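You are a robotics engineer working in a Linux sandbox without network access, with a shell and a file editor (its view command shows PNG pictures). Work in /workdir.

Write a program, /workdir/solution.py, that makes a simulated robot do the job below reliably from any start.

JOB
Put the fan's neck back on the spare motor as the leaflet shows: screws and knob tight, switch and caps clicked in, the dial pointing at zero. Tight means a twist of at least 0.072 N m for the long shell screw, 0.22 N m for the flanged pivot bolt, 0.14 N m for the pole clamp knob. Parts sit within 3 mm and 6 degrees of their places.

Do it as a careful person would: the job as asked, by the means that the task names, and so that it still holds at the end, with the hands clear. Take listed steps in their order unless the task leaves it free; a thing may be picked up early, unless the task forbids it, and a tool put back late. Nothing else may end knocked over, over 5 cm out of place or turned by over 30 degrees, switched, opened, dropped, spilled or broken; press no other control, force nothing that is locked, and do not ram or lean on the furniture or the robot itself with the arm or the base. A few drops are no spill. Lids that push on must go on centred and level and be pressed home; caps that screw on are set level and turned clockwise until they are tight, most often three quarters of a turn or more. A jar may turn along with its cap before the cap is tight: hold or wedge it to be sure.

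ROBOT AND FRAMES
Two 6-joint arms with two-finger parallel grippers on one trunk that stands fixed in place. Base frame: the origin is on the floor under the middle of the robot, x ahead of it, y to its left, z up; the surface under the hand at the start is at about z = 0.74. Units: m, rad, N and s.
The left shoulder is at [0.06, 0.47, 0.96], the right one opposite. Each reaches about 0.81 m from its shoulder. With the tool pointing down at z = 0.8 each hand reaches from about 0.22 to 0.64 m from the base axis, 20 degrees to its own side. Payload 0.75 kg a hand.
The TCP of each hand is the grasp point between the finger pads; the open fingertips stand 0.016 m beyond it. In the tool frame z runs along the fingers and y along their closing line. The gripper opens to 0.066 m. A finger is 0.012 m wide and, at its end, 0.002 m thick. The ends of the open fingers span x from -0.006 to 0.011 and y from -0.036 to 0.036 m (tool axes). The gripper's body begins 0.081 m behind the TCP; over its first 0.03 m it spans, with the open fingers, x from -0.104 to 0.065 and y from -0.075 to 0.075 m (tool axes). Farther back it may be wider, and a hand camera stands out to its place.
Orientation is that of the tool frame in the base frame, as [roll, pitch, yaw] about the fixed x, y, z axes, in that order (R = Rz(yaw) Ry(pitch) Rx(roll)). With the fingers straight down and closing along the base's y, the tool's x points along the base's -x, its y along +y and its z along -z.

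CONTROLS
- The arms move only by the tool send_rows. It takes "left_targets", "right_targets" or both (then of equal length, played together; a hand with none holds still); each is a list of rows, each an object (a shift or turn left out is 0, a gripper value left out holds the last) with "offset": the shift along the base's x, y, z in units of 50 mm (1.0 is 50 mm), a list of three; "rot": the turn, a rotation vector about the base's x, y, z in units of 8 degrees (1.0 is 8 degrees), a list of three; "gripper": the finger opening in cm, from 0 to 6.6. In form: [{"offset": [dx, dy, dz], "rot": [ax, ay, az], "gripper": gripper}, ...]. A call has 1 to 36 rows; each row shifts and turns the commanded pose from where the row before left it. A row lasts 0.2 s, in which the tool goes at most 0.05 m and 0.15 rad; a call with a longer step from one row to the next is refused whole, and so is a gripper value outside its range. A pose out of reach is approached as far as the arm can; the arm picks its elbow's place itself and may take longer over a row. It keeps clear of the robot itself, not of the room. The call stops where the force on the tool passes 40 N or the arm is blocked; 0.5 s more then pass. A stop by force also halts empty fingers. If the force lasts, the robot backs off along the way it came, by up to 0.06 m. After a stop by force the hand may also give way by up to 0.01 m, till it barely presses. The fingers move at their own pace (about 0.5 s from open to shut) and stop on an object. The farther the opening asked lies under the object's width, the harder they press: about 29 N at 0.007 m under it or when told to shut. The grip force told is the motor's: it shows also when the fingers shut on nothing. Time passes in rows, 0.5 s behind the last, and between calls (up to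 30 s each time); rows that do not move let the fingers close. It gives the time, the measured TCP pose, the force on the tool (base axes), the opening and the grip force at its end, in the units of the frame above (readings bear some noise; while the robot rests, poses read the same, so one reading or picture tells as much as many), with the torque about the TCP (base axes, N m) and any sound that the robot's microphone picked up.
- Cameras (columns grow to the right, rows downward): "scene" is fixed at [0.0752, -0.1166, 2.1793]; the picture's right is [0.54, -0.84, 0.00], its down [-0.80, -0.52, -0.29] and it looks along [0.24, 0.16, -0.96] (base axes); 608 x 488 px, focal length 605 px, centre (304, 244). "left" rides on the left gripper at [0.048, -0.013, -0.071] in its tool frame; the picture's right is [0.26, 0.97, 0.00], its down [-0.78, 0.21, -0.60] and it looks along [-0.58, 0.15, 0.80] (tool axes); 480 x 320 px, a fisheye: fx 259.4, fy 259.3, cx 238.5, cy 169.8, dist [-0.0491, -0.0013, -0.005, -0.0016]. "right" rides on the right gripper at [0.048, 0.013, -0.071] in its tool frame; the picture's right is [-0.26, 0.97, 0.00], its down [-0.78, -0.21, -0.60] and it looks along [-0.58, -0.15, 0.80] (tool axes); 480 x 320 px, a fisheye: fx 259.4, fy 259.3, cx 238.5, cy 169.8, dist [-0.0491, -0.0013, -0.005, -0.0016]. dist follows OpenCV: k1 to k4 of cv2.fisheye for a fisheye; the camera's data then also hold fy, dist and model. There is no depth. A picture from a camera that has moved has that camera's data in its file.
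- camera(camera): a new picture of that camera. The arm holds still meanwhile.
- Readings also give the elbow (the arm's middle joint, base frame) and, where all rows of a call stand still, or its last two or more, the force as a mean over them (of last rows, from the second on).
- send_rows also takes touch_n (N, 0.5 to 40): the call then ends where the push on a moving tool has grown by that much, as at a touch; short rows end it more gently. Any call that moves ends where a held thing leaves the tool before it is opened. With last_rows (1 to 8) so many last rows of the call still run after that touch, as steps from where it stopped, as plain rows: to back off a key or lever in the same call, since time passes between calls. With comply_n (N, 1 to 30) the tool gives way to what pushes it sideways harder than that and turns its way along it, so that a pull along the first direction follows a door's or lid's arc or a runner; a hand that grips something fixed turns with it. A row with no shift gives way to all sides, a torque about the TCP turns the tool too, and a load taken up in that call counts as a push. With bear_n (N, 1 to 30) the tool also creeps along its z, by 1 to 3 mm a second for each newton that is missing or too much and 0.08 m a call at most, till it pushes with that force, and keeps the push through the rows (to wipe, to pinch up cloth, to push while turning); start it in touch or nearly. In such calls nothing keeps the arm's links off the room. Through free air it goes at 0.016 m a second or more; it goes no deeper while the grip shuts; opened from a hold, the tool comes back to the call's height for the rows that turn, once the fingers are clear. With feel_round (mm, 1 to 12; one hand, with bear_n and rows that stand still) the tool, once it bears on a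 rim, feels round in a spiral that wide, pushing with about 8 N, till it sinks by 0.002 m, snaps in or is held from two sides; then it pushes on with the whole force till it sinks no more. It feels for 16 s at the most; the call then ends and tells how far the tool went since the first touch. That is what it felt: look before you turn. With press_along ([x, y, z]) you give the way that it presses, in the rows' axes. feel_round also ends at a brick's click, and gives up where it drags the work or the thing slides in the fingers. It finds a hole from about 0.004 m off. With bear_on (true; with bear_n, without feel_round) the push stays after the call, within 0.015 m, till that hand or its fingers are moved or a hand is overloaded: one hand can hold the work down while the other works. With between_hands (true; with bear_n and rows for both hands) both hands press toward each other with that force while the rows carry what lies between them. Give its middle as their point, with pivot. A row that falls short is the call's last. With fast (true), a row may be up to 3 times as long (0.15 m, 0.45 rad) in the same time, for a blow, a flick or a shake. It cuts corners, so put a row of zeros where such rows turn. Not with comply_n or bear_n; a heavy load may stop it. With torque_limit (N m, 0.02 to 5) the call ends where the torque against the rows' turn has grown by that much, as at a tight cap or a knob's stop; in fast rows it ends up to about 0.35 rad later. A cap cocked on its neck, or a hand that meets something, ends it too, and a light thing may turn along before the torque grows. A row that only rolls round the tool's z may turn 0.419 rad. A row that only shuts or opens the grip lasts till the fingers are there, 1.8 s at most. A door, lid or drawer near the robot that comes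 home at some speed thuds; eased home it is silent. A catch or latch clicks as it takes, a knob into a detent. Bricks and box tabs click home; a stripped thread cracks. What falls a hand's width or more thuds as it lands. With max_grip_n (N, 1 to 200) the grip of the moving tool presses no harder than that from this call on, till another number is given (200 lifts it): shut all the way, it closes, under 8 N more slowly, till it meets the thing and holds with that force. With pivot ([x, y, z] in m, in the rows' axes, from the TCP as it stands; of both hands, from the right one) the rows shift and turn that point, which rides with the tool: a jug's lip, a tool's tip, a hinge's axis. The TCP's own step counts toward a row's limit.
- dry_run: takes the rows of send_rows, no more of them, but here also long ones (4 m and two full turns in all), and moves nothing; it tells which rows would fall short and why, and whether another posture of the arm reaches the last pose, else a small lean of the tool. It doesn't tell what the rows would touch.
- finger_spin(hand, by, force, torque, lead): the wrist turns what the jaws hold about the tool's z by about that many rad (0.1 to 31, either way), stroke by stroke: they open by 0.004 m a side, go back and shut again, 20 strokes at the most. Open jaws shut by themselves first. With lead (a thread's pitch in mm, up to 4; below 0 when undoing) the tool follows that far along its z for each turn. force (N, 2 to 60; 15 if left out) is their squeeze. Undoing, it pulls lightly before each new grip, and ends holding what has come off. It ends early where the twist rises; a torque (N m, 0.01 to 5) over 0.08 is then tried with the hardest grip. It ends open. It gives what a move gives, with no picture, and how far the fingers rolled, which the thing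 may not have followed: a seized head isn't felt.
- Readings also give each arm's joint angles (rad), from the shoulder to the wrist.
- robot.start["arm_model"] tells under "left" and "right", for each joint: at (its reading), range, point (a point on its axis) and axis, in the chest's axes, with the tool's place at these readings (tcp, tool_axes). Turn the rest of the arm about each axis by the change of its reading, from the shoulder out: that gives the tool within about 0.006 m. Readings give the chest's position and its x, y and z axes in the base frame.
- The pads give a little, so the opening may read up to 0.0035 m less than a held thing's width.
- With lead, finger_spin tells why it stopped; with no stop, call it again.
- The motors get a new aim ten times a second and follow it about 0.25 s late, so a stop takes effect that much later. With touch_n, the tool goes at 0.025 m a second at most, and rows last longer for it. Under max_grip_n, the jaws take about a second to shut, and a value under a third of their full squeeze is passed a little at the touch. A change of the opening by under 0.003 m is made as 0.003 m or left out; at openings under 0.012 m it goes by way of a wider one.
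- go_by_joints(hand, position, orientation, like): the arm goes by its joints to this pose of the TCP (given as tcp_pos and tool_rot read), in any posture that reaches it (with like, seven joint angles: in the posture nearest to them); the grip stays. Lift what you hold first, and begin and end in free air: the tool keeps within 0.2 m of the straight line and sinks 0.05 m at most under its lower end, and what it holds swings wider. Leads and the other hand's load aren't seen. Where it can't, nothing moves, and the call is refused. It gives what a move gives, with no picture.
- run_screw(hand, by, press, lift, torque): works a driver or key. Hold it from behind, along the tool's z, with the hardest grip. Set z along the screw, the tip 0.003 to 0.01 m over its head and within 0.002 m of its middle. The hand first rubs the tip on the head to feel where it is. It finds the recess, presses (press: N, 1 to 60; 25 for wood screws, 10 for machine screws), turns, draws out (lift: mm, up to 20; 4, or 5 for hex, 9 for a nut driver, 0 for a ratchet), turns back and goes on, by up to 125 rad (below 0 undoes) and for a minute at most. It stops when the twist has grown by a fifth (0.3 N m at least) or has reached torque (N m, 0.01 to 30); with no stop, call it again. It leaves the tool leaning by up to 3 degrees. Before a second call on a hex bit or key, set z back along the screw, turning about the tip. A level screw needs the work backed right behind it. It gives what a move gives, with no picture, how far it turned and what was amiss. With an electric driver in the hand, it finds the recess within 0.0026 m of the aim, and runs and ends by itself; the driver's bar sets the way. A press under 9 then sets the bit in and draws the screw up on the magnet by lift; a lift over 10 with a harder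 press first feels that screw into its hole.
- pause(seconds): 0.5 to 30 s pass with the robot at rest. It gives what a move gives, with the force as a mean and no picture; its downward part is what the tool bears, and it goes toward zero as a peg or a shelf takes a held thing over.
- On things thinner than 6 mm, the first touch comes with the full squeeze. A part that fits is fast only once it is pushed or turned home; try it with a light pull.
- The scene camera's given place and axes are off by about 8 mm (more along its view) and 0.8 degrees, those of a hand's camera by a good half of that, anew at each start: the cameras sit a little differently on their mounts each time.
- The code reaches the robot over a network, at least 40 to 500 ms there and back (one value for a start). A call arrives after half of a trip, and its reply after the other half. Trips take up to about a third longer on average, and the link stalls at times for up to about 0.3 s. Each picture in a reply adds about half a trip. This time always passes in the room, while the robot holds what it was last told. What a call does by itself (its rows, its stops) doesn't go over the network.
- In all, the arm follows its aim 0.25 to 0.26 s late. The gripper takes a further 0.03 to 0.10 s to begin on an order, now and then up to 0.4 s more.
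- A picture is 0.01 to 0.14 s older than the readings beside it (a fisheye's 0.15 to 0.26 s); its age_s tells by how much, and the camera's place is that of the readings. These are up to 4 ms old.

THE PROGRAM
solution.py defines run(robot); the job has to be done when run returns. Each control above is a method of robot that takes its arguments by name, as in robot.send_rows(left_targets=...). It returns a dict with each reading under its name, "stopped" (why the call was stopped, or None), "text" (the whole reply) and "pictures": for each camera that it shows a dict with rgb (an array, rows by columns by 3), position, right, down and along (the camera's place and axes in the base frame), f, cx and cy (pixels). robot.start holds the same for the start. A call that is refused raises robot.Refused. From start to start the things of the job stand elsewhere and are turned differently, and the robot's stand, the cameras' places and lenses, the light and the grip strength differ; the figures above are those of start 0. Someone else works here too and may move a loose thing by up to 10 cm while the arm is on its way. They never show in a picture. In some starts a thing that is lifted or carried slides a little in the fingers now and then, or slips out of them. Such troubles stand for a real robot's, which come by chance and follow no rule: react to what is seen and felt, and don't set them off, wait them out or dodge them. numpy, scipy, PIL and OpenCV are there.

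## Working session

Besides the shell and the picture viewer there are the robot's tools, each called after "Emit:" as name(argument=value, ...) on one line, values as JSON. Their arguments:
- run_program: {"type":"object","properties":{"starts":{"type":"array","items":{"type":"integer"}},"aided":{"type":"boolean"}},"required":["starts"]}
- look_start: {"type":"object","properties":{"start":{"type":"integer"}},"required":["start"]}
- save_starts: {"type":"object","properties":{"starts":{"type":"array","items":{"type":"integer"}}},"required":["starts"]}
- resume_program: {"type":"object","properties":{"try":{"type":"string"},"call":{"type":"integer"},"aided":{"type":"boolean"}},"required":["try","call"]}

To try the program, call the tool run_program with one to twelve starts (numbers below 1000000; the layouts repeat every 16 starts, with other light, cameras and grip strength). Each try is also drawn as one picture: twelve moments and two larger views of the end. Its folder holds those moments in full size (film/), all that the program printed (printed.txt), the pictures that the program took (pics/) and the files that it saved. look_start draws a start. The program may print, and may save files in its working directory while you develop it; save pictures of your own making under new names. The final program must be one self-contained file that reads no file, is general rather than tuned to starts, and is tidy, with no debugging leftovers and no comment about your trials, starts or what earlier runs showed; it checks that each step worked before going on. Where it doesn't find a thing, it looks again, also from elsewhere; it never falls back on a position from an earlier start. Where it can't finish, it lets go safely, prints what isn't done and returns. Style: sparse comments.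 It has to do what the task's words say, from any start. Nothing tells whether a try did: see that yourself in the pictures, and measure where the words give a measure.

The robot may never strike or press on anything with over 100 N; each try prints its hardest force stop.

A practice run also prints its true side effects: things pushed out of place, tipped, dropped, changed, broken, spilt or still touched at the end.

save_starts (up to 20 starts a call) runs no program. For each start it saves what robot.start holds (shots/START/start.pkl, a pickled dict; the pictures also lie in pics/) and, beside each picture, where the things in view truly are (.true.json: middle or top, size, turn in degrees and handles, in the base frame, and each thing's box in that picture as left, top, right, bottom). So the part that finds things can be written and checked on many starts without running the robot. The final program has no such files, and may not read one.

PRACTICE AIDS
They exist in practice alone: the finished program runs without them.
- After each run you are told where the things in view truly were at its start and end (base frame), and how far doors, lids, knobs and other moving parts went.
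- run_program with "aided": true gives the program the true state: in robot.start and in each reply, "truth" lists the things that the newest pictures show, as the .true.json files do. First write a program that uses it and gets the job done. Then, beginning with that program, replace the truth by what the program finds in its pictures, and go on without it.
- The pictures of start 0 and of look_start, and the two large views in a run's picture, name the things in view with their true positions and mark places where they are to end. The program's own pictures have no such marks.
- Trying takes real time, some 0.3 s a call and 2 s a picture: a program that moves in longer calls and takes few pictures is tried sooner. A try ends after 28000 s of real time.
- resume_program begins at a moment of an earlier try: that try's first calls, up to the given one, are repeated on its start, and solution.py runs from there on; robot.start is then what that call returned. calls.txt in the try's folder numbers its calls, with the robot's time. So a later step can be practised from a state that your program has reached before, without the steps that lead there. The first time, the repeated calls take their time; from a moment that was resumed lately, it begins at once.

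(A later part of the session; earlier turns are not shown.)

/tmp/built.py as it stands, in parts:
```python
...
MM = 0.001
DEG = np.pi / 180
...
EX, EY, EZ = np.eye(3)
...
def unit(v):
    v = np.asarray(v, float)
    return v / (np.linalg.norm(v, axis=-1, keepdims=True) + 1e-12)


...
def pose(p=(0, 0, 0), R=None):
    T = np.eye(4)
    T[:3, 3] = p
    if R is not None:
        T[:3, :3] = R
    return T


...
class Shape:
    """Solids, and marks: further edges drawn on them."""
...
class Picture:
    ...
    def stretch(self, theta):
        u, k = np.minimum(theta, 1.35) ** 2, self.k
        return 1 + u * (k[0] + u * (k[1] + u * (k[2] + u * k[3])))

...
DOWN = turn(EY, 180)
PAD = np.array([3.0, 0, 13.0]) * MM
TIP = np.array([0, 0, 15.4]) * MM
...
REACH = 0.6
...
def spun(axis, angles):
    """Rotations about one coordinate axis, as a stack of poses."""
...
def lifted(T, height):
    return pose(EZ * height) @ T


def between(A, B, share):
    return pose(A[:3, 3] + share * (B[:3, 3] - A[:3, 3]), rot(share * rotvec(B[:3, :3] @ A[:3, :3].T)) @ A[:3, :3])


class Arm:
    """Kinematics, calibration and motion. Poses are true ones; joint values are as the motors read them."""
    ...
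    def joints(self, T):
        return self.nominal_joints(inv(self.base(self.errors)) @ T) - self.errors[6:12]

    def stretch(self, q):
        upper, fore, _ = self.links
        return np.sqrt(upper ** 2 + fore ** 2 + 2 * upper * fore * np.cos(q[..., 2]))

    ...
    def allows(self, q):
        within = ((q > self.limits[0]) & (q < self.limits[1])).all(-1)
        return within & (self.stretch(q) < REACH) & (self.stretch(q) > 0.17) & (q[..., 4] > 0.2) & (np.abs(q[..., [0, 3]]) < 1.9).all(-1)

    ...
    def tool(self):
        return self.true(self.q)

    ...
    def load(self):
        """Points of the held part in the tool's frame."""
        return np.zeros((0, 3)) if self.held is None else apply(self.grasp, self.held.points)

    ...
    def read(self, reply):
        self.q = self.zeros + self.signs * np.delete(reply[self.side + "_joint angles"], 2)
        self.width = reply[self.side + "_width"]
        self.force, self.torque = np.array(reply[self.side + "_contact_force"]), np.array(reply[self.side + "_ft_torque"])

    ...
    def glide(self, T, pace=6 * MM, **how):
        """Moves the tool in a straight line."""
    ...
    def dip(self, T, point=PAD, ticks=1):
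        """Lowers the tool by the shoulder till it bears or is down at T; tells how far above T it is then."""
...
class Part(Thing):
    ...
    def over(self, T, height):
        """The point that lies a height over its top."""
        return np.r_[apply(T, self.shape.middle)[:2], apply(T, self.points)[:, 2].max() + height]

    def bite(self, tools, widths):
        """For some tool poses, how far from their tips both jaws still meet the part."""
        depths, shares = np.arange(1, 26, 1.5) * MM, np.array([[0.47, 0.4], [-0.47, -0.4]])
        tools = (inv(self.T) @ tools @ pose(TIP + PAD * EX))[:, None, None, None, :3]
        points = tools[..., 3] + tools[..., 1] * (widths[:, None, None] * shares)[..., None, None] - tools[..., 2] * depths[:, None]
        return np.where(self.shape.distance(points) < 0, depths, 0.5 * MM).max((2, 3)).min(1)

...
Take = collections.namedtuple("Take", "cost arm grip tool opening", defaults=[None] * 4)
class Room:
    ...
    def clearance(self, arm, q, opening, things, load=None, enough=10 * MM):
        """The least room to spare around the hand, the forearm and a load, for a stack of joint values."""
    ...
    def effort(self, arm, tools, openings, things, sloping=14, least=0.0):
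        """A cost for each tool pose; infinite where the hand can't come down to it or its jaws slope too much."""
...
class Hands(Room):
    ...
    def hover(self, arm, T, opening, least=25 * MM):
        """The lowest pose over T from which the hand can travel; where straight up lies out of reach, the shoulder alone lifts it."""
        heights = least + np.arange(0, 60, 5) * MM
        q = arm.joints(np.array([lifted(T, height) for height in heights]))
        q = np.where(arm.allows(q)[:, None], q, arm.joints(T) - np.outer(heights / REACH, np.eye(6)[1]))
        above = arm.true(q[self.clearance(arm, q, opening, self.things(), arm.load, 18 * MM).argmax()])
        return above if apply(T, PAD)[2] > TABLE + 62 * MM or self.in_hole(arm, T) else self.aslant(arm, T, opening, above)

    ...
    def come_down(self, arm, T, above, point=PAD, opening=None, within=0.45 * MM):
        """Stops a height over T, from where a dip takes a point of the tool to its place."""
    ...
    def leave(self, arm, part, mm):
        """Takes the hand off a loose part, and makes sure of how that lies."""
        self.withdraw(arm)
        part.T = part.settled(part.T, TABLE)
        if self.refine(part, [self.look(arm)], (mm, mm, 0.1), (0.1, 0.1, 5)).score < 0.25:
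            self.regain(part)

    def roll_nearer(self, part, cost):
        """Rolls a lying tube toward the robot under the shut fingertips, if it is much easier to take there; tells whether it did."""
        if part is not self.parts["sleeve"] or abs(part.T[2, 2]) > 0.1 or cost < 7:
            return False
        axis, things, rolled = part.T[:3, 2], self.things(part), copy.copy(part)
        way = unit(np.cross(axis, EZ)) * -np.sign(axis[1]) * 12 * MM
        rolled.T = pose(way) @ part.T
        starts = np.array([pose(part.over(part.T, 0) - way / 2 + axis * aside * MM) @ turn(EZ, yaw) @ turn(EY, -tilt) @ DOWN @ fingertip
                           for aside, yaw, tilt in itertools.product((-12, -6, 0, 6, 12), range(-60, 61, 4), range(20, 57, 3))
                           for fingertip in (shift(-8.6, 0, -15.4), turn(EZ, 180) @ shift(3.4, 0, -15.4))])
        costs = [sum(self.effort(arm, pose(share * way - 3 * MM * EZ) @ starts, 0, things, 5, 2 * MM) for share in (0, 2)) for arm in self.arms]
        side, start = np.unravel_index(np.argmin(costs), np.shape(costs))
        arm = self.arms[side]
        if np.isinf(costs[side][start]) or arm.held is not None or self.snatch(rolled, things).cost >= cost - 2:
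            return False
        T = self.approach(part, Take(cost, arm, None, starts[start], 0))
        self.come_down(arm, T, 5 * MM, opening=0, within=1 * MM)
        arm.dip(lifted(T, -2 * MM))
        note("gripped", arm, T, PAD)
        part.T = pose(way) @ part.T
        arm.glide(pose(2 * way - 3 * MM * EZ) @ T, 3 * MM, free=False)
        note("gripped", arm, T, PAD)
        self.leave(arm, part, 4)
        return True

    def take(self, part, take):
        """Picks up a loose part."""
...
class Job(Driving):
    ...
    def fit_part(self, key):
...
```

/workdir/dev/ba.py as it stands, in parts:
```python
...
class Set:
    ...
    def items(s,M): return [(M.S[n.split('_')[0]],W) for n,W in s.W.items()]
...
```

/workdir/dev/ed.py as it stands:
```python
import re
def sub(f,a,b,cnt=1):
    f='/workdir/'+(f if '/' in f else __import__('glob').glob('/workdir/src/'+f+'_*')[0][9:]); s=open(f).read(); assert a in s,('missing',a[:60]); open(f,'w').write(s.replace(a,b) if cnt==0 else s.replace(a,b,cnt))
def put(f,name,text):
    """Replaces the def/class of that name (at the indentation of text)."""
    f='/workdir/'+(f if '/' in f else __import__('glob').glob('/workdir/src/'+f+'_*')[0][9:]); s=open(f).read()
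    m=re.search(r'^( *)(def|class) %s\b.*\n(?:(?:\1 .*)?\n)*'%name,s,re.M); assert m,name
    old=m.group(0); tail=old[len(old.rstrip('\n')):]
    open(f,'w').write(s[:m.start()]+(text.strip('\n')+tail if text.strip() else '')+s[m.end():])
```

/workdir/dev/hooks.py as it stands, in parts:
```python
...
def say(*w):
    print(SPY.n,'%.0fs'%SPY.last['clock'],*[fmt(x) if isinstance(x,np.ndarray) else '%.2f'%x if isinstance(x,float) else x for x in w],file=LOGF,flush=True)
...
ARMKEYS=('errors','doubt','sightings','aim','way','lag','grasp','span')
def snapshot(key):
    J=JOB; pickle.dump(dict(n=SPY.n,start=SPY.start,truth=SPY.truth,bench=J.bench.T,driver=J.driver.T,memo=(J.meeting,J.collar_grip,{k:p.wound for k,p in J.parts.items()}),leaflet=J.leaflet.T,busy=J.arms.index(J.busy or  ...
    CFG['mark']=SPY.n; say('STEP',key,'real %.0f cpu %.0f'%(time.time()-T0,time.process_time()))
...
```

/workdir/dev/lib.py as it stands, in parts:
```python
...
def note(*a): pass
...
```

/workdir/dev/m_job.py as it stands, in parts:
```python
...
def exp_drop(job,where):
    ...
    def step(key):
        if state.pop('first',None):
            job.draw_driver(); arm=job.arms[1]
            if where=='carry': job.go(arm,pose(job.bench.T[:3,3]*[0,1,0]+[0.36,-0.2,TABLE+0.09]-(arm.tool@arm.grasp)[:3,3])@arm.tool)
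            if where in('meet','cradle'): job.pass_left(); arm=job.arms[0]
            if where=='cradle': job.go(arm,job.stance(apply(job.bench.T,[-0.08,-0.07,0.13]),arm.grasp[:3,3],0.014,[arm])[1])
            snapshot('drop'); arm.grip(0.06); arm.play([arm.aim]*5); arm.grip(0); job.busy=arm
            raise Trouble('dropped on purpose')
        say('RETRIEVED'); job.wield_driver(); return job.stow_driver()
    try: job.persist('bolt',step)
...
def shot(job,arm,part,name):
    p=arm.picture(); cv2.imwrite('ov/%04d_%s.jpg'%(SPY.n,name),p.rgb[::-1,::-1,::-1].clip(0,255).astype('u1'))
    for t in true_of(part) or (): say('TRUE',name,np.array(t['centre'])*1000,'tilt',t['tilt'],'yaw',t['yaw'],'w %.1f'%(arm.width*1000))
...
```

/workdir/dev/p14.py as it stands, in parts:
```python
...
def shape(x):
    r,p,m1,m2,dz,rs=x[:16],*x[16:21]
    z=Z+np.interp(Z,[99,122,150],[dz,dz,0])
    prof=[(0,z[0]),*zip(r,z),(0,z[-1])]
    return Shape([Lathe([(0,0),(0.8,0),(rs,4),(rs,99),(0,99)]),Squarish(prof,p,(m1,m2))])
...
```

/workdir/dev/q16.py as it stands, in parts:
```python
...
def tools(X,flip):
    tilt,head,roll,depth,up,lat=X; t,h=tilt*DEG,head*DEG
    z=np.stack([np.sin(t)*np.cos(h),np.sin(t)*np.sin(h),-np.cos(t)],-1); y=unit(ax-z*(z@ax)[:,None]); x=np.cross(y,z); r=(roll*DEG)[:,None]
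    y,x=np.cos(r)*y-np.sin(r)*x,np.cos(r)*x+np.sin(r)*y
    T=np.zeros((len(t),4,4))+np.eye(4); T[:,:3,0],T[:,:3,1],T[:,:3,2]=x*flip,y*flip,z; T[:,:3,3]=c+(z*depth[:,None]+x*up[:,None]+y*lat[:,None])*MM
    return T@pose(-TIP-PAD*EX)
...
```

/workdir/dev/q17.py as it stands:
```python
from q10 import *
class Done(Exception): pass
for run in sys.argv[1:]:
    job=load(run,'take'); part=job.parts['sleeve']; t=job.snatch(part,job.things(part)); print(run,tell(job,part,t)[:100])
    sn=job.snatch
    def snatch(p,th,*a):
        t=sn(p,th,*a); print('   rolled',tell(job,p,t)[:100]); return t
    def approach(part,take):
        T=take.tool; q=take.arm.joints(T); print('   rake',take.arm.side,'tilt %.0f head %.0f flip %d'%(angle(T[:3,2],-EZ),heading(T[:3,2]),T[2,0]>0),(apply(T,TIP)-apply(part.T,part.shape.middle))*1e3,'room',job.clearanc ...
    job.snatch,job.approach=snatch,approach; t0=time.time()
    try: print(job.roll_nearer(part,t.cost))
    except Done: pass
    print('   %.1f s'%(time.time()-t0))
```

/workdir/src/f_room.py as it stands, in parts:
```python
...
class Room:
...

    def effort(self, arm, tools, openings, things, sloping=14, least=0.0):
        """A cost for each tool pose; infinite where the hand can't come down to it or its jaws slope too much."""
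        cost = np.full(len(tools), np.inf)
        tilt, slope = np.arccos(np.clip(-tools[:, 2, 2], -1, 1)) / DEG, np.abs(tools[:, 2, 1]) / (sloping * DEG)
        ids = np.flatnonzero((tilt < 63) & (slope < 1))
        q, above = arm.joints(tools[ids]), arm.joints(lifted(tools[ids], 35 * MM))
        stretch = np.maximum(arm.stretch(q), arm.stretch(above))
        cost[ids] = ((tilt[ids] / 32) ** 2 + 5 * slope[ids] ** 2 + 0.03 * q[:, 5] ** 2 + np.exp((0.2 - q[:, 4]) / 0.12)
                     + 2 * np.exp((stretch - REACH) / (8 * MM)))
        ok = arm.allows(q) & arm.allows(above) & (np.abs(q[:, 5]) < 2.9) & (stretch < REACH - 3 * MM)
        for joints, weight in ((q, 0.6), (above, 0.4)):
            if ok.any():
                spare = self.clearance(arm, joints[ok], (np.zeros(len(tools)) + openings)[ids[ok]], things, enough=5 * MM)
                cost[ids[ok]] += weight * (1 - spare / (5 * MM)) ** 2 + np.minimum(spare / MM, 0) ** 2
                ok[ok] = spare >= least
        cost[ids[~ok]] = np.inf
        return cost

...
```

```bash
cd /workdir/dev; export OMP_NUM_THREADS=1 OPENBLAS_NUM_THREADS=1 PYTHONPATH=.:$PYTHONPATH
cat > /tmp/e.py <<'EOF'
from ed import *
put('g','roll_nearer','''    def roll_nearer(self, part, cost):
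        """Rolls a lying tube toward the robot under the shut fingertips, if it is much easier to take there; tells whether it did."""
        if part is not self.parts["sleeve"] or abs(part.T[2, 2]) > 0.1 or cost < 7:
            return False
        axis, things, rolled = part.T[:3, 2], self.things(part), copy.copy(part)
        way = unit(np.cross(axis, EZ)) * -np.sign(axis[1]) * 12 * MM
        rolled.T = pose(way) @ part.T
        aside, yaw, tilt, roll = self.random.uniform((-20 * MM, -1, 0.3, -np.pi), (20 * MM, 1, 1.1, np.pi), (30000, 4)).T
        starts = spun(2, yaw) @ spun(1, -tilt) @ DOWN @ spun(2, roll)
        corners = starts[:, :3, 2] * TIP[2] + starts[:, :3, 0] * np.where(starts[:, 2, :1] < 0, 8.6, -3.4) * MM
        starts[:, :3, 3] = part.over(part.T, 0) - way / 2 + np.outer(aside, axis) - corners
        costs = [sum(self.effort(arm, pose(share * way - 3 * MM * EZ) @ starts, 0, things, 90, 1 * MM) for share in (0, 2)) for arm in self.arms]
        side, start = np.unravel_index(np.argmin(costs + (aside / (10 * MM)) ** 2), np.shape(costs))
        arm = self.arms[side]
        if np.isinf(costs[side][start]) or arm.held is not None or self.snatch(rolled, things).cost >= cost - 2:
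            return False
        T = self.approach(part, Take(cost, arm, None, starts[start], 0))
        self.come_down(arm, T, 5 * MM, opening=0, within=1 * MM)
        arm.dip(lifted(T, -2 * MM))
        note("gripped", arm, T, PAD)
        part.T = pose(way) @ part.T
        arm.glide(pose(2 * way - 3 * MM * EZ) @ T, 3 * MM, free=False)
        note("gripped", arm, T, PAD)
        self.leave(arm, part, 4)
        return True
''')
EOF
python /tmp/e.py; cat mk.py | head -40; cat lib.py | head -30; sed -i "s/'tilt %.0f head %.0f flip %d'%(angle(T\[:3,2\],-EZ),heading(T\[:3,2\]),T\[2,0\]>0)/'tilt %.0f head %.0f flip %d slope %.0f'%(angle(T[:3,2],-EZ),heading(T[:3,2]),T[2,0]>0,T[2,1]\/DEG)/" q17.py; python q17.py 056_start204 056_start220 056_start620 056_start1052 056_start1036 056_start1068
```

```text
# mk.py main.py "dict(...)"  -> development build ; mk.py final [path] -> plain build
import sys,glob,re
src=re.sub(r'~(?=-?\d)','',''.join(open(f).read() for f in sorted(glob.glob('/workdir/src/[a-y]_*.py'))))
R=lambda f:open('/workdir/dev/'+f).read()
if sys.argv[1]=='final':
    src=re.sub(r'(?m)^ *note\(.*\n','',src); compile(src,'s','exec'); assert 'note(' not in src
    open(sys.argv[2] if sys.argv[2:] else '/workdir/solution.py','w').write(src)
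else: open('/workdir/solution.py','w').write("import os\nos.environ['OPENBLAS_NUM_THREADS']='1'\n"+src+R('aid.py')+R('hooks.py')+'CFG=%s\n'%sys.argv[2]+R(sys.argv[1]))
import glob,re,sys,time,pickle,json,os
sys.path.insert(0,'/workdir/dev')
def source(): return re.sub(r'~(?=-?\d)','',''.join(open(f).read() for f in sorted(glob.glob('/workdir/src/[a-y]_*.py'))))
open('/tmp/built.py','w').write(source()); exec(compile(source(),'/tmp/built.py','exec'))
def note(*a): pass
from tl import ld,tagged,grid,lab,show
np.set_printoptions(linewidth=220,suppress=True,precision=2)
class Stub:
    class Refused(Exception): pass
    def __init__(s,start): s.start=start; s.next=None
    def camera(s,camera): return {'pictures':{camera:s.next}}
def replay(arm,d):
    arm.robot.next=d; arm.width=d['read'][arm.side+'_width']; return arm.picture()
def overlay(p,items,k=2,crop=None,size=None,others=()):
    uv=[p.trace(p.visible(sh,T,[it for j,it in enumerate(items) if j!=i]+list(others),1.5 if k>4 else 3),T)[0] for i,(sh,T) in enumerate(items)]
    uv=np.vstack(uv) if uv else np.zeros((0,2))
    H,W=p.rgb.shape[:2]; c=np.array([(W-1)/2,(H-1)/2]) if crop is None else np.array(crop); size=size or (int(W*k),int(H*k))
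    M=np.array([[-k,0,size[0]/2+k*c[0]],[0,-k,size[1]/2+k*c[1]]],float)
    im=cv2.warpAffine(p.rgb[:,:,::-1].copy(),M,size,flags=cv2.INTER_CUBIC)
    for q in uv@M[:,:2].T+M[:,2]: cv2.circle(im,tuple(np.round(q*8).astype(int)),6,(255,255,0),-1,cv2.LINE_AA,3)
    return im
exec(open('/workdir/dev/aid.py').read())
def shot(s):
    d=pickle.load(open(f'/workdir/shots/{s}/start.pkl','rb')); T={}
    for k in ('scene','left','right'):
        for t in json.load(open(f'/workdir/shots/{s}/pics/000_{k}.true.json'))['things']: T[t['name']]=t
    return d,list(T.values())
def calls(run):
    if not os.path.exists(glob.glob('/workdir/runs/'+run)[0]+'/calls.pkl'): return []
    f=open(glob.glob('/workdir/runs/'+run)[0]+'/calls.pkl','rb'); L=[]
056_start204 cost 12.0 left w 52 op 66 tilt 49 head -11 slope 20 askew 20 bite 5.5 room -0.2 (own -0.2) stretch 5
   rolled cost 7.3 left w 52 op 65 tilt 48 head -9 slope -15 askew 16 bite 10.0 room 1.1 (own 1.5) stretch 586
   rake left tilt 54 head -24 flip 0 slope 34 [  9.78 -25.12  20.66] room [2.69] lim 0.014
   5.0 s
056_start220 cost 11.9 left w 52 op 66 tilt 49 head -10 slope 19 askew 19 bite 5.5 room 0.7 (own 0.8) stretch 583
   rolled cost 7.4 left w 52 op 64 tilt 49 head -9 slope 13 askew 15 bite 8.5 room 1.7 (own 4.6) stretch 585 t
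   rake left tilt 51 head -29 flip 0 slope 36 [  7.55 -21.34  19.69] room [0.92] lim 0.032
   4.9 s
056_start620 cost 11.9 left w 52 op 66 tilt 50 head -9 slope 19 askew 19 bite 5.5 room 1.5 (own 0.7) stretch 583 
   rolled cost 7.5 left w 52 op 65 tilt 50 head -8 slope -14 askew 15 bite 8.5 room 2.2 (own 2.3) stretch 584 
   rake left tilt 55 head -30 flip 0 slope 36 [  8.49 -24.53  20.4 ] room [0.63] lim 0.047
   5.7 s
056_start1052 cost 11.8 left w 52 op 66 tilt 55 head -8 slope -21 askew 21 bite 5.5 room 1.9 (own 1.5) stretch 581
   rolled cost 7.6 left w 52 op 65 tilt 49 head -9 slope 14 askew 16 bite 8.5 room 1.3 (own 4.2) stretch 584 t
   rake left tilt 55 head -26 flip 0 slope 40 [  8.26 -26.15  19.6 ] room [3.55] lim 0.031
   4.9 s
056_start1036 cost 12.8 left w 52 op 66 tilt 50 head -10 slope 21 askew 21 bite 5.5 room -0.8 (own -0.8) stretch 5
   rolled cost 7.5 left w 52 op 65 tilt 47 head -9 slope -14 askew 15 bite 8.5 room 0.9 (own 1.9) stretch 586 
   rake left tilt 54 head -24 flip 0 slope 34 [  9.86 -25.08  20.66] room [2.26] lim 0.010
   5.2 s
056_start1068 cost 23.0 left w 52 op 66 tilt 48 head -11 slope -25 askew 25 bite 4.0 room -2.1 (own -2.1) stretch 
False
   2.3 s
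```

```bash
cd /workdir; ls runs/056_start204 runs/056_start204/ov | head -40; python - <<'EOF'
import cv2,glob,numpy as np
f=sorted(glob.glob('/workdir/runs/056_start204/ov/*.jpg')); print(len(f))
ims=[cv2.resize(cv2.imread(x),(720,480)) for x in f[-6:-2]]
cv2.imwrite('/tmp/a.png',np.vstack([np.hstack(ims[:2]),np.hstack(ims[2:])]))
EOF
```

```text
runs/056_start204:
calls.pkl
calls.txt
film
film.png
log.txt
ov
pics
printed.txt
solution.py
state_end.pkl
state_grip.pkl
state_take.pkl
take.pkl

runs/056_start204/ov:
0087_refine_tilt_ring.jpg
0094_grasp_tilt_ring.jpg
0097_grasp_tilt_ring.jpg
0116_refine_tilt_ring.jpg
0119_refine_pole_sleeve.jpg
0124_before.jpg
0126_after.jpg
0127_lifted.jpg
8
```

View /tmp/a.png

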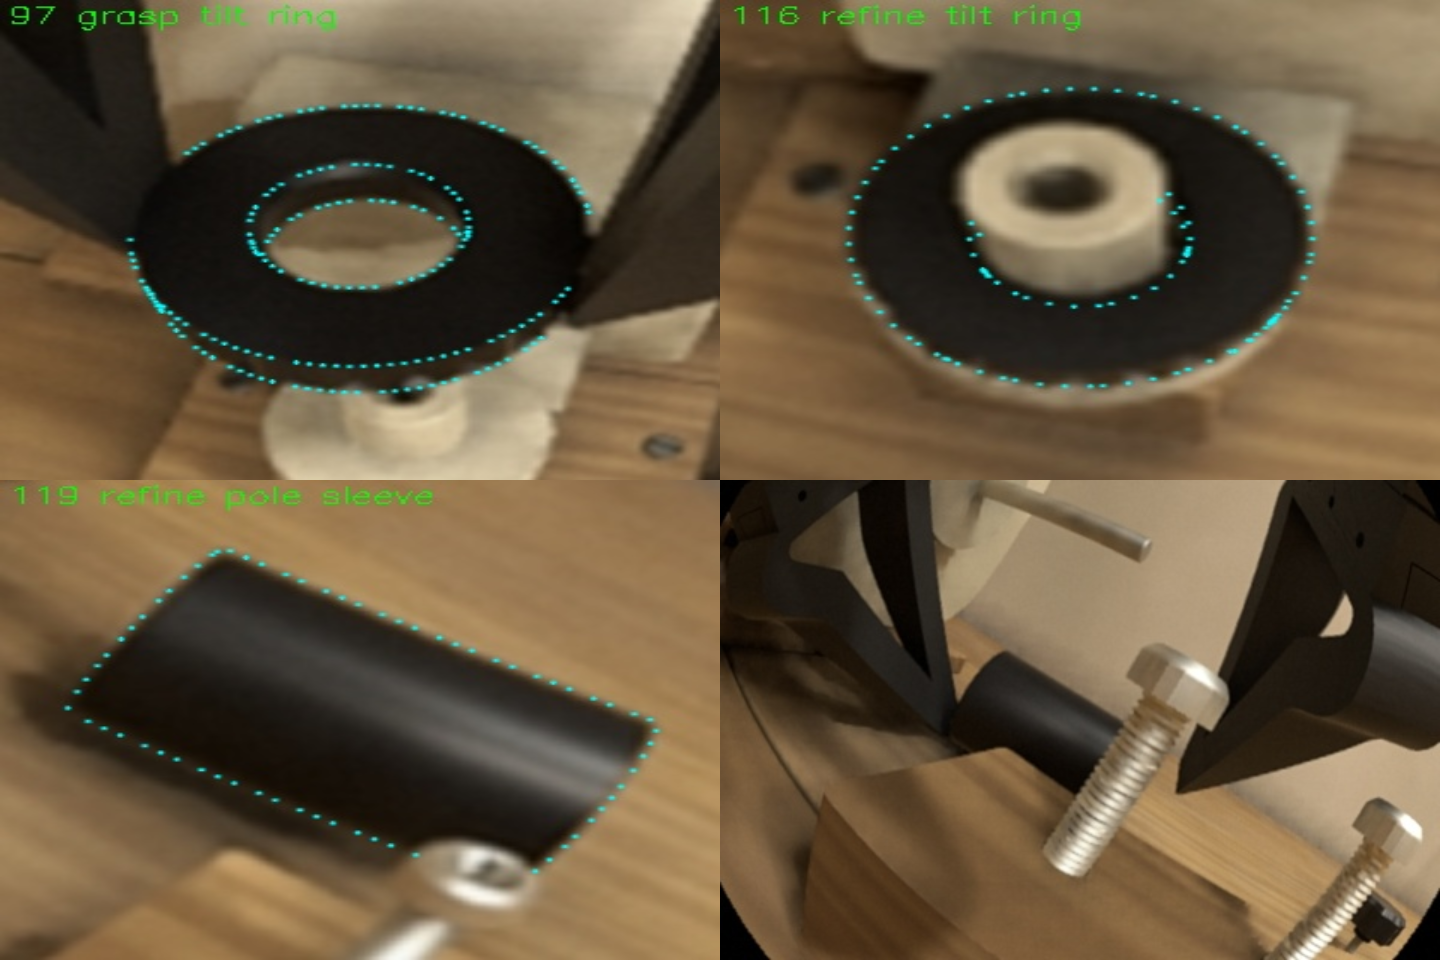

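```bash
cd /workdir/dev; export OMP_NUM_THREADS=1 OPENBLAS_NUM_THREADS=1 PYTHONPATH=.:$PYTHONPATH
cat > q19.py <<'EOF'
from q10 import *
for run in sys.argv[1:]:
    job=load(run,'take'); part=job.parts['sleeve']; arm=job.arms[0]; axis=part.T[:3,2]*np.sign(part.T[1,2]); things=job.things(part); way=unit(np.cross(axis,EZ))*-12*MM
    named=[(k,p.shape,p.T) for k,p in job.parts.items() if p.T is not None and p is not part]+[('b%d'%i,Shape([s]),job.bench.T) for i,s in enumerate(job.bench.shape.solids)]
    aside, yaw, tilt, roll = job.random.uniform((-20 * MM, -1, 0.3, -np.pi), (20 * MM, 1, 1.1, np.pi), (60000, 4)).T
    starts = spun(2, yaw) @ spun(1, -tilt) @ DOWN @ spun(2, roll)
    corners = starts[:, :3, 2] * TIP[2] + starts[:, :3, 0] * np.where(starts[:, 2, :1] < 0, 8.6, -3.4) * MM
    starts[:, :3, 3] = part.over(part.T, -3*MM) - way / 2 + np.outer(aside, axis) - corners
    q=arm.joints(starts); ok=arm.allows(q)&(arm.stretch(q)<REACH-3*MM)&(np.abs(q[:,5])<2.9); ids=np.flatnonzero(ok)
    r=np.array([job.clearance(arm,arm.joints(pose(s*way+h*MM*EZ)@starts[ids]),0,things) for s,h in ((0,0),(2,0),(0,11),(2,20),(2,35))])
    e=job.effort(arm,pose(2*way)@starts[ids],0,things,90,1*MM)
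    print(run,len(ids),np.isfinite(e).sum())
    for name,c in (('room',-r[:3].min(0)+np.abs(aside[ids])/10),('eff',e+2*(1-np.minimum(r[:3].min(0),5*MM)/(5*MM))**2+(aside[ids]/0.012)**2)):
      for i in np.argsort(c)[:2]:
        j=ids[i]; P=starts[j]
        t0=time.time(); above=job.hover(arm,lifted(P,13*MM),0.004,20*MM)
        print('  ',name,'aside %.0f yaw %.0f tilt %.0f roll %.0f'%(aside[j]*1e3,yaw[j]/DEG,tilt[j]/DEG,roll[j]/DEG),(r[:,i]*1e3).round(1),'eff %.1f lim %.3f str %.0f'%(e[i],arm.limits[1][1]-q[j,1],arm.stretch(q[j])*1e3),'hover',((above-P)[:3,3]*1e3).round(),
          'path',(job.clearance(arm,arm.joints(np.array([between(above,lifted(P,0.011),s) for s in np.linspace(0,1,8)])),0,things)*1e3).round())
EOF
python q19.py 056_start204 056_start620 056_start1068 056_start1052
```

```text
056_start204 8576 916
   room aside -1 yaw -18 tilt 60 roll 87 [4.2 4.9 4.1 8.1 8.1] eff 5.2 lim 0.057 str 566 hover [-61. -35.  43.] path [10. 10. 10. 10. 10.  9.  8.  4.]
   room aside 6 yaw -13 tilt 60 roll 89 [ 4.7  4.5  4.7 10.  10. ] eff 5.1 lim 0.041 str 570 hover [-61. -35.  43.] path [10. 10. 10. 10. 10.  9.  8.  5.]
   eff aside 4 yaw -13 tilt 57 roll 55 [ 6.   6.5  3.2 10.  10. ] eff 4.2 lim 0.034 str 577 hover [-70.   0.  43.] path [10. 10. 10. 10. 10. 10.  8.  3.]
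   eff aside 5 yaw -9 tilt 57 roll 51 [ 4.2  5.   2.8 10.  10. ] eff 4.1 lim 0.005 str 582 hover [-61. -35.  43.] path [10. 10. 10. 10. 10. 10.  8.  3.]
056_start620 8474 893
   room aside 6 yaw -13 tilt 60 roll 89 [ 4.8  4.6  4.8 10.  10. ] eff 5.1 lim 0.040 str 571 hover [-61. -35.  43.] path [10. 10. 10. 10. 10.  9.  8.  5.]
   room aside 1 yaw -17 tilt 61 roll 79 [ 4.4  3.9  5.6 10.  10. ] eff 5.3 lim 0.055 str 566 hover [-70.   0.  43.] path [10. 10. 10. 10. 10.  7.  5.  6.]
   eff aside 4 yaw -13 tilt 57 roll 55 [ 5.9  6.6  2.9 10.  10. ] eff 4.2 lim 0.033 str 577 hover [-70.   0.  43.] path [10. 10. 10. 10. 10. 10.  8.  3.]
   eff aside 5 yaw -9 tilt 57 roll 51 [ 4.1  4.5  2.8 10.  10. ] eff 4.1 lim 0.003 str 583 hover [-61. -35.  43.] path [10. 10. 10. 10. 10. 10.  8.  3.]
056_start1068 8051 753
   room aside 6 yaw -13 tilt 60 roll 89 [ 4.9  4.9  4.9  9.8 10. ] eff 5.1 lim 0.034 str 571 hover [-61. -35.  43.] path [10. 10. 10. 10.  9.  8.  8.  5.]
   room aside 1 yaw -17 tilt 61 roll 79 [4.4 4.  5.5 9.7 9.7] eff 5.3 lim 0.049 str 567 hover [-70.   0.  43.] path [10. 10. 10. 10. 10.  6.  6.  6.]
   eff aside 4 yaw -13 tilt 57 roll 55 [ 5.5  5.6  2.3 10.  10. ] eff 4.2 lim 0.026 str 578 hover [-70.   0.  43.] path [10. 10. 10. 10. 10. 10.  8.  2.]
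   eff aside 1 yaw -16 tilt 58 roll 57 [ 5.5  3.1  2.7 10.  10. ] eff 4.6 lim 0.045 str 572 hover [-70.   0.  43.] path [10. 10. 10. 10. 10. 10.  8.  3.]
056_start1052 8523 899
   room aside -1 yaw -18 tilt 60 roll 87 [4.  4.8 4.2 8.  8. ] eff 5.2 lim 0.057 str 566 hover [-61. -35.  43.] path [10. 10. 10. 10. 10.  9.  7.  4.]
   room aside 1 yaw -17 tilt 61 roll 79 [ 4.6  4.   5.5 10.  10. ] eff 5.3 lim 0.056 str 565 hover [-45.   0.  43.] path [10. 10. 10. 10.  7.  5.  5.  5.]
   eff aside 4 yaw -13 tilt 57 roll 55 [ 6.3  6.3  3.3 10.  10. ] eff 4.2 lim 0.035 str 577 hover [-70.   0.  43.] path [10. 10. 10. 10. 10. 10.  8.  3.]
   eff aside 5 yaw -9 tilt 57 roll 51 [ 4.5  5.1  3.  10.  10. ] eff 4.1 lim 0.006 str 582 hover [-61. -35.  43.] path [10. 10. 10. 10. 10. 10.  8.  3.]
```

```bash
cd /workdir/dev; export OMP_NUM_THREADS=1 OPENBLAS_NUM_THREADS=1 PYTHONPATH=.:$PYTHONPATH
cat > /tmp/e.py <<'EOF'
from ed import *
sub('f','def effort(self, arm, tools, openings, things, sloping=14, least=0.0):','def effort(self, arm, tools, openings, things, sloping=14, least=0.0, lift=35 * MM):')
sub('f','arm.joints(lifted(tools[ids], 35 * MM))','arm.joints(lifted(tools[ids], lift))')
sub('g','''        starts[:, :3, 3] = part.over(part.T, 0) - way / 2 + np.outer(aside, axis) - corners
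        costs = [sum(self.effort(arm, pose(share * way - 3 * MM * EZ) @ starts, 0, things, 90, 1 * MM) for share in (0, 2)) for arm in self.arms]
''','''        starts[:, :3, 3] = part.over(part.T, -3 * MM) - way / 2 + np.outer(aside, axis) - corners
        costs = [sum(self.effort(arm, tools, 0, things, 90, 2 * MM, 11 * MM) for tools in (starts, pose(2 * way) @ starts)) for arm in self.arms]
''')
sub('g','''(-20 * MM, -1, 0.3, -np.pi), (20 * MM, 1, 1.1, np.pi), (30000, 4)''','''(-12 * MM, -1, 0.3, -np.pi), (12 * MM, 1, 1.1, np.pi), (30000, 4)''')
sub('g','''        self.come_down(arm, T, 5 * MM, opening=0, within=1 * MM)
        arm.dip(lifted(T, -2 * MM))
''','''        self.come_down(arm, T, 7 * MM, opening=0, within=1 * MM)
        arm.dip(T)
''')
sub('g','arm.glide(pose(2 * way - 3 * MM * EZ) @ T, 3 * MM, free=False)','arm.glide(pose(2 * way) @ T, 3 * MM, free=False)')
EOF
python /tmp/e.py; python q17.py 056_start204 056_start220 056_start620 056_start1052 056_start1036 056_start1068 056_start1116 056_start1004 | grep -v "^   [0-9.]* s"; grep -n "def over" -A6 ../src/e_parts.py; grep -n "^HAND" -B12 -A14 ../src/*.py | cut -c1-190
```

```text
056_start204 cost 12.0 left w 52 op 66 tilt 49 head -11 slope 20 askew 20 bite 5.5 room -0.2 (own -0.2) stretch 5
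   rolled cost 7.3 left w 52 op 65 tilt 48 head -9 slope -15 askew 16 bite 10.0 room 1.1 (own 1.5) stretch 586
   rake left tilt 54 head -11 flip 0 slope 39 [ 6.17  0.21 16.84] room [3.78] lim 0.021
056_start220 cost 11.9 left w 52 op 66 tilt 49 head -10 slope 19 askew 19 bite 5.5 room 0.7 (own 0.8) stretch 583
   rolled cost 7.4 left w 52 op 64 tilt 49 head -9 slope 13 askew 15 bite 8.5 room 1.7 (own 4.6) stretch 585 t
   rake left tilt 55 head -13 flip 0 slope 41 [ 6.14 -4.15 16.28] room [8.08] lim 0.019
056_start620 cost 11.9 left w 52 op 66 tilt 50 head -9 slope 19 askew 19 bite 5.5 room 1.5 (own 0.7) stretch 583 
   rolled cost 7.5 left w 52 op 65 tilt 50 head -8 slope -14 askew 15 bite 8.5 room 2.2 (own 2.3) stretch 584 
   rake left tilt 58 head -13 flip 0 slope 33 [ 8.21 -7.61 18.34] room [4.49] lim 0.019
056_start1052 cost 11.8 left w 52 op 66 tilt 55 head -8 slope -21 askew 21 bite 5.5 room 1.9 (own 1.5) stretch 581
   rolled cost 7.6 left w 52 op 65 tilt 49 head -9 slope 14 askew 16 bite 8.5 room 1.3 (own 4.2) stretch 584 t
   rake left tilt 54 head -10 flip 0 slope 40 [ 6.17 -0.57 16.39] room [5.91] lim 0.004
056_start1036 cost 12.8 left w 52 op 66 tilt 50 head -10 slope 21 askew 21 bite 5.5 room -0.8 (own -0.8) stretch 5
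   rolled cost 7.5 left w 52 op 65 tilt 47 head -9 slope -14 askew 15 bite 8.5 room 0.9 (own 1.9) stretch 586 
   rake left tilt 53 head -10 flip 0 slope 43 [ 4.82  0.74 15.33] room [7.9] lim 0.015
056_start1068 cost 23.0 left w 52 op 66 tilt 48 head -11 slope -25 askew 25 bite 4.0 room -2.1 (own -2.1) stretch 
   rolled cost 7.8 left w 52 op 66 tilt 50 head -8 slope -17 askew 17 bite 8.5 room 3.5 (own 2.9) stretch 583 
   rake left tilt 55 head -16 flip 0 slope 44 [ 4.24 -0.77 15.58] room [5.85] lim 0.060
056_start1116 cost 12.1 left w 52 op 66 tilt 49 head -10 slope 19 askew 19 bite 5.5 room 0.3 (own 0.3) stretch 584
   rolled cost 8.0 left w 52 op 66 tilt 50 head -8 slope -16 askew 17 bite 8.5 room 2.4 (own 1.4) stretch 584 
   rake left tilt 55 head -16 flip 0 slope 44 [ 4.28 -0.8  15.5 ] room [5.83] lim 0.063
056_start1004 cost 12.6 left w 52 op 66 tilt 48 head -10 slope 20 askew 20 bite 5.5 room 0.4 (own 0.6) stretch 585
   rolled cost 7.3 left w 52 op 65 tilt 44 head -11 slope 16 askew 16 bite 8.5 room 2.0 (own 2.5) stretch 588 
   rake left tilt 54 head -11 flip 0 slope 39 [ 6.16  0.22 16.84] room [4.17] lim 0.019
83:    def over(self, T, height):
84-        """The point that lies a height over its top."""
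85-        return np.r_[apply(T, self.shape.middle)[:2], apply(T, self.points)[:, 2].max() + height]
86-
87-    def bite(self, tools, widths):
88-        """For some tool poses, how far from their tips both jaws still meet the part."""
89-        depths, shares = np.arange(1, 26, 1.5) * MM, np.array([[0.47, 0.4], [-0.47, -0.4]])
../src/e_parts.py-14-        s = (15.6 - z) / 56.6
../src/e_parts.py-15-        for x, y in itertools.product(np.linspace(-3.4 - 16 * s, 8.6 + 12.4 * s, 3), (5 * s, 2 + 19 * s)):
../src/e_parts.py-16-            rows.append((x, side * y, z, side, 0.6 + 4 * s))
../src/e_parts.py-17-    rows += [(x, side * y, -53, side, 6) for side in (1, -1) for x in (-22, 0, 23) for y in (5, 21)]
../src/e_parts.py-18-    rows += [(x, side * 15, -66, side, 12) for side in (1, -1) for x in (-12, 12)]
../src/e_parts.py-19-    rows += [(x, y, -86, 0, 15.5) for x in (-7, 7) for y in np.linspace(-65, 65, 9)]
../src/e_parts.py-20-    rows += [(x, y, z, 0, 20) for y in (-9, 9) for x, z in ((-93, -100), (-80, -116))]
../src/e_parts.py-21-    rows += [(-52, 0, -118, 0, 22), (-22, 0, -115, 0, 25), (-5, 0, -115, 0, 21), (54, 15, -80, 0, 14), (35, 8, -88, 0, 7)]
../src/e_parts.py-22-    rows += [(0, 0, z, 0, 37) for z in (-152, -178)]
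../src/e_parts.py-23-    return np.array(rows) * [MM, MM, MM, 0.5, MM]
../src/e_parts.py-24-
../src/e_parts.py-25-
../src/e_parts.py:26:HAND = hand_points()
../src/e_parts.py-27-
../src/e_parts.py-28-
../src/e_parts.py-29-def pinch(z, width, x=0.0, across=(0,), dislike=0.0, askew=0):
../src/e_parts.py-30-    """Places where the pads can close on a part: frame (closing along its y), width, a cost, and how far askew will do to fetch it."""
../src/e_parts.py-31-    return [(shift(x, 0, z) @ (turn(EZ, a) if np.isscalar(a) else a), width * MM, dislike, askew) for a in across]
../src/e_parts.py-32-
../src/e_parts.py-33-
../src/e_parts.py-34-class Thing:
../src/e_parts.py-35-    """A shape, and T, where it is believed to be."""
../src/e_parts.py-36-
../src/e_parts.py-37-    def __init__(self, shape, T=None):
../src/e_parts.py-38-        self.shape, self.T, self.sure = shape, T, False
../src/e_parts.py-39-
../src/e_parts.py-40-
```

```bash
cd /workdir/dev; export OMP_NUM_THREADS=1 OPENBLAS_NUM_THREADS=1 PYTHONPATH=.:$PYTHONPATH
cat > /tmp/e.py <<'EOF'
from ed import *
sub('g','''        self.come_down(arm, T, 7 * MM, opening=0, within=1 * MM)
''','''        arm.grip(0)
        self.come_down(arm, T, 7 * MM, within=1 * MM)
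''')
EOF
python /tmp/e.py
cat >> m_job.py <<'EOF'
def exp_roll(job,ring=True):
    import sys
    if ring: job.fit_part('ring')
    part,grip,glide=job.parts['sleeve'],Arm.grip,Arm.glide
    def new(arm,opening,*a,**k):
        if sys._getframe(1).f_code.co_name=='take' and opening==0:
            shot(job,arm,part,'before'); snapshot('grip'); grip(arm,opening,*a,**k); shot(job,arm,part,'after')
        else: grip(arm,opening,*a,**k)
    def new_glide(arm,*a,**k):
        if sys._getframe(1).f_code.co_name=='roll_nearer':
            shot(job,arm,part,'rake0'); glide(arm,*a,**k); shot(job,arm,part,'rake1')
        else: glide(arm,*a,**k)
    Arm.grip,Arm.glide=new,new_glide
    snapshot('take')
    for i in range(4):
        take=job.snatch(part,job.things(part)); note('route',part,take,True)
        try:
            if job.roll_nearer(part,take.cost): continue
            say('bite',part.bite(take.tool[None],part.widths[take.grip][None])*1000)
            job.take(part,take); print('TOOK',i)
        except Trouble as e: say('FAILED',e); print('FAILED',e)
        break
    shot(job,take.arm,part,'lifted'); raise SystemExit
EOF
python - <<'EOF'
s=open('/workdir/dev/hooks.py').read()
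import re
i=s.find('def snapshot'); print(s[i:i+1500]); i=s.find("state'"); print(s[-2500:])
EOF
```

```text
def snapshot(key):
    J=JOB; pickle.dump(dict(n=SPY.n,start=SPY.start,truth=SPY.truth,bench=J.bench.T,driver=J.driver.T,memo=(J.meeting,J.collar_grip,{k:p.wound for k,p in J.parts.items()}),leaflet=J.leaflet.T,busy=J.arms.index(J.busy or J.arms[0]),parts={k:(p.T,p.sure,p.fitted) for k,p in J.parts.items()},arms=[{k:getattr(a,k) for k in ARMKEYS} for a in J.arms],held=[[k for k,p in dict(J.parts,driver=J.driver).items() if p is a.held] for a in J.arms]),open('state_%s.pkl'%key,'wb'))
    CFG['mark']=SPY.n; say('STEP',key,'real %.0f cpu %.0f'%(time.time()-T0,time.process_time()))
def _locked(old):
    import fcntl,ctypes
    def new(self,pictures,*a):
        with open('/tmp/locate%d.lock'%(os.getpid()%2),'w') as f:
            fcntl.flock(f,fcntl.LOCK_EX); r=old(self,pictures,*a)
            for p in (pictures if isinstance(pictures,list) else a[0]): p.maps={}
            ctypes.CDLL(None).malloc_trim(0); return r
    return new
for _n in('locate','register'): setattr(Search,_n,_locked(getattr(Search,_n)))
def begin(robot):
    global LOGF,SPY,JOB
    CFG.update(CFG.get('by',{}).get(int(os.getcwd().split('start')[-1].split('_')[0]),{}))
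    os.makedirs('ov',exist_ok=True); LOGF=open('log.txt','w'); SPY=Spy(robot)
    if CFG.get('state'):
        S=pickle.load(open('/workdir/runs/%s/state_%s.pkl'%CFG['state'],'rb')); SPY.start=S['start']; SPY.n=S['n']; SPY.truth=S.get('truth'); SPY.merge(robot.start.get('truth'))
    JOB=Job(SPY)
    if CFG.get('state'):
        JOB.bench.T=S[
; crop(p,arm.held,arm.tool@arm.grasp,'at '+arm.held.name,JOB.things()); say('held',off_truth(arm.held,arm.tool@arm.grasp))
    else: say(what,*a)
ARMKEYS=('errors','doubt','sightings','aim','way','lag','grasp','span')
def snapshot(key):
    J=JOB; pickle.dump(dict(n=SPY.n,start=SPY.start,truth=SPY.truth,bench=J.bench.T,driver=J.driver.T,memo=(J.meeting,J.collar_grip,{k:p.wound for k,p in J.parts.items()}),leaflet=J.leaflet.T,busy=J.arms.index(J.busy or J.arms[0]),parts={k:(p.T,p.sure,p.fitted) for k,p in J.parts.items()},arms=[{k:getattr(a,k) for k in ARMKEYS} for a in J.arms],held=[[k for k,p in dict(J.parts,driver=J.driver).items() if p is a.held] for a in J.arms]),open('state_%s.pkl'%key,'wb'))
    CFG['mark']=SPY.n; say('STEP',key,'real %.0f cpu %.0f'%(time.time()-T0,time.process_time()))
def _locked(old):
    import fcntl,ctypes
    def new(self,pictures,*a):
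        with open('/tmp/locate%d.lock'%(os.getpid()%2),'w') as f:
            fcntl.flock(f,fcntl.LOCK_EX); r=old(self,pictures,*a)
            for p in (pictures if isinstance(pictures,list) else a[0]): p.maps={}
            ctypes.CDLL(None).malloc_trim(0); return r
    return new
for _n in('locate','register'): setattr(Search,_n,_locked(getattr(Search,_n)))
def begin(robot):
    global LOGF,SPY,JOB
    CFG.update(CFG.get('by',{}).get(int(os.getcwd().split('start')[-1].split('_')[0]),{}))
    os.makedirs('ov',exist_ok=True); LOGF=open('log.txt','w'); SPY=Spy(robot)
    if CFG.get('state'):
        S=pickle.load(open('/workdir/runs/%s/state_%s.pkl'%CFG['state'],'rb')); SPY.start=S['start']; SPY.n=S['n']; SPY.truth=S.get('truth'); SPY.merge(robot.start.get('truth'))
    JOB=Job(SPY)
    if CFG.get('state'):
        JOB.bench.T=S['bench']; JOB.driver.T=S.get('driver',JOB.bench.T@DRIVER_HOLE)
        JOB.leaflet.T,JOB.leaflet.sure,JOB.busy=S['leaflet'],True,JOB.arms[S['busy']]
        for k,v in S['parts'].items(): JOB.parts[k].T,JOB.parts[k].sure,JOB.parts[k].fitted=v
        for a,d in zip(JOB.arms,S['arms']): a.__dict__.update(d); a.read(robot.start)
        for a,h in zip(JOB.arms,S['held']): a.held=dict(JOB.parts,driver=JOB.driver)[h[0]] if h else None
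        if len(S.get('memo') or ())==3:
            JOB.meeting,JOB.collar_grip,w=S['memo']
            for k in w: JOB.parts[k].wound=w[k]
    return JOB
def run(robot):
    job=begin(robot)
    try: main(job)
    except (Exception,SystemExit): say(traceback.format_exc()); print(traceback.format_exc()[-200:])
    snapshot('end'); SPY.f.close()
```

```bash
cd /workdir/dev; grep STEP ../runs/056_start204/log.txt; python mk.py m_job.py "dict(limit=1500, calls=900, steps=[], first='exp_roll(job)')"
```

```text
116 234s STEP take real 429 cpu 39
124 247s STEP grip real 440 cpu 42
127 249s STEP end real 442 cpu 42
```

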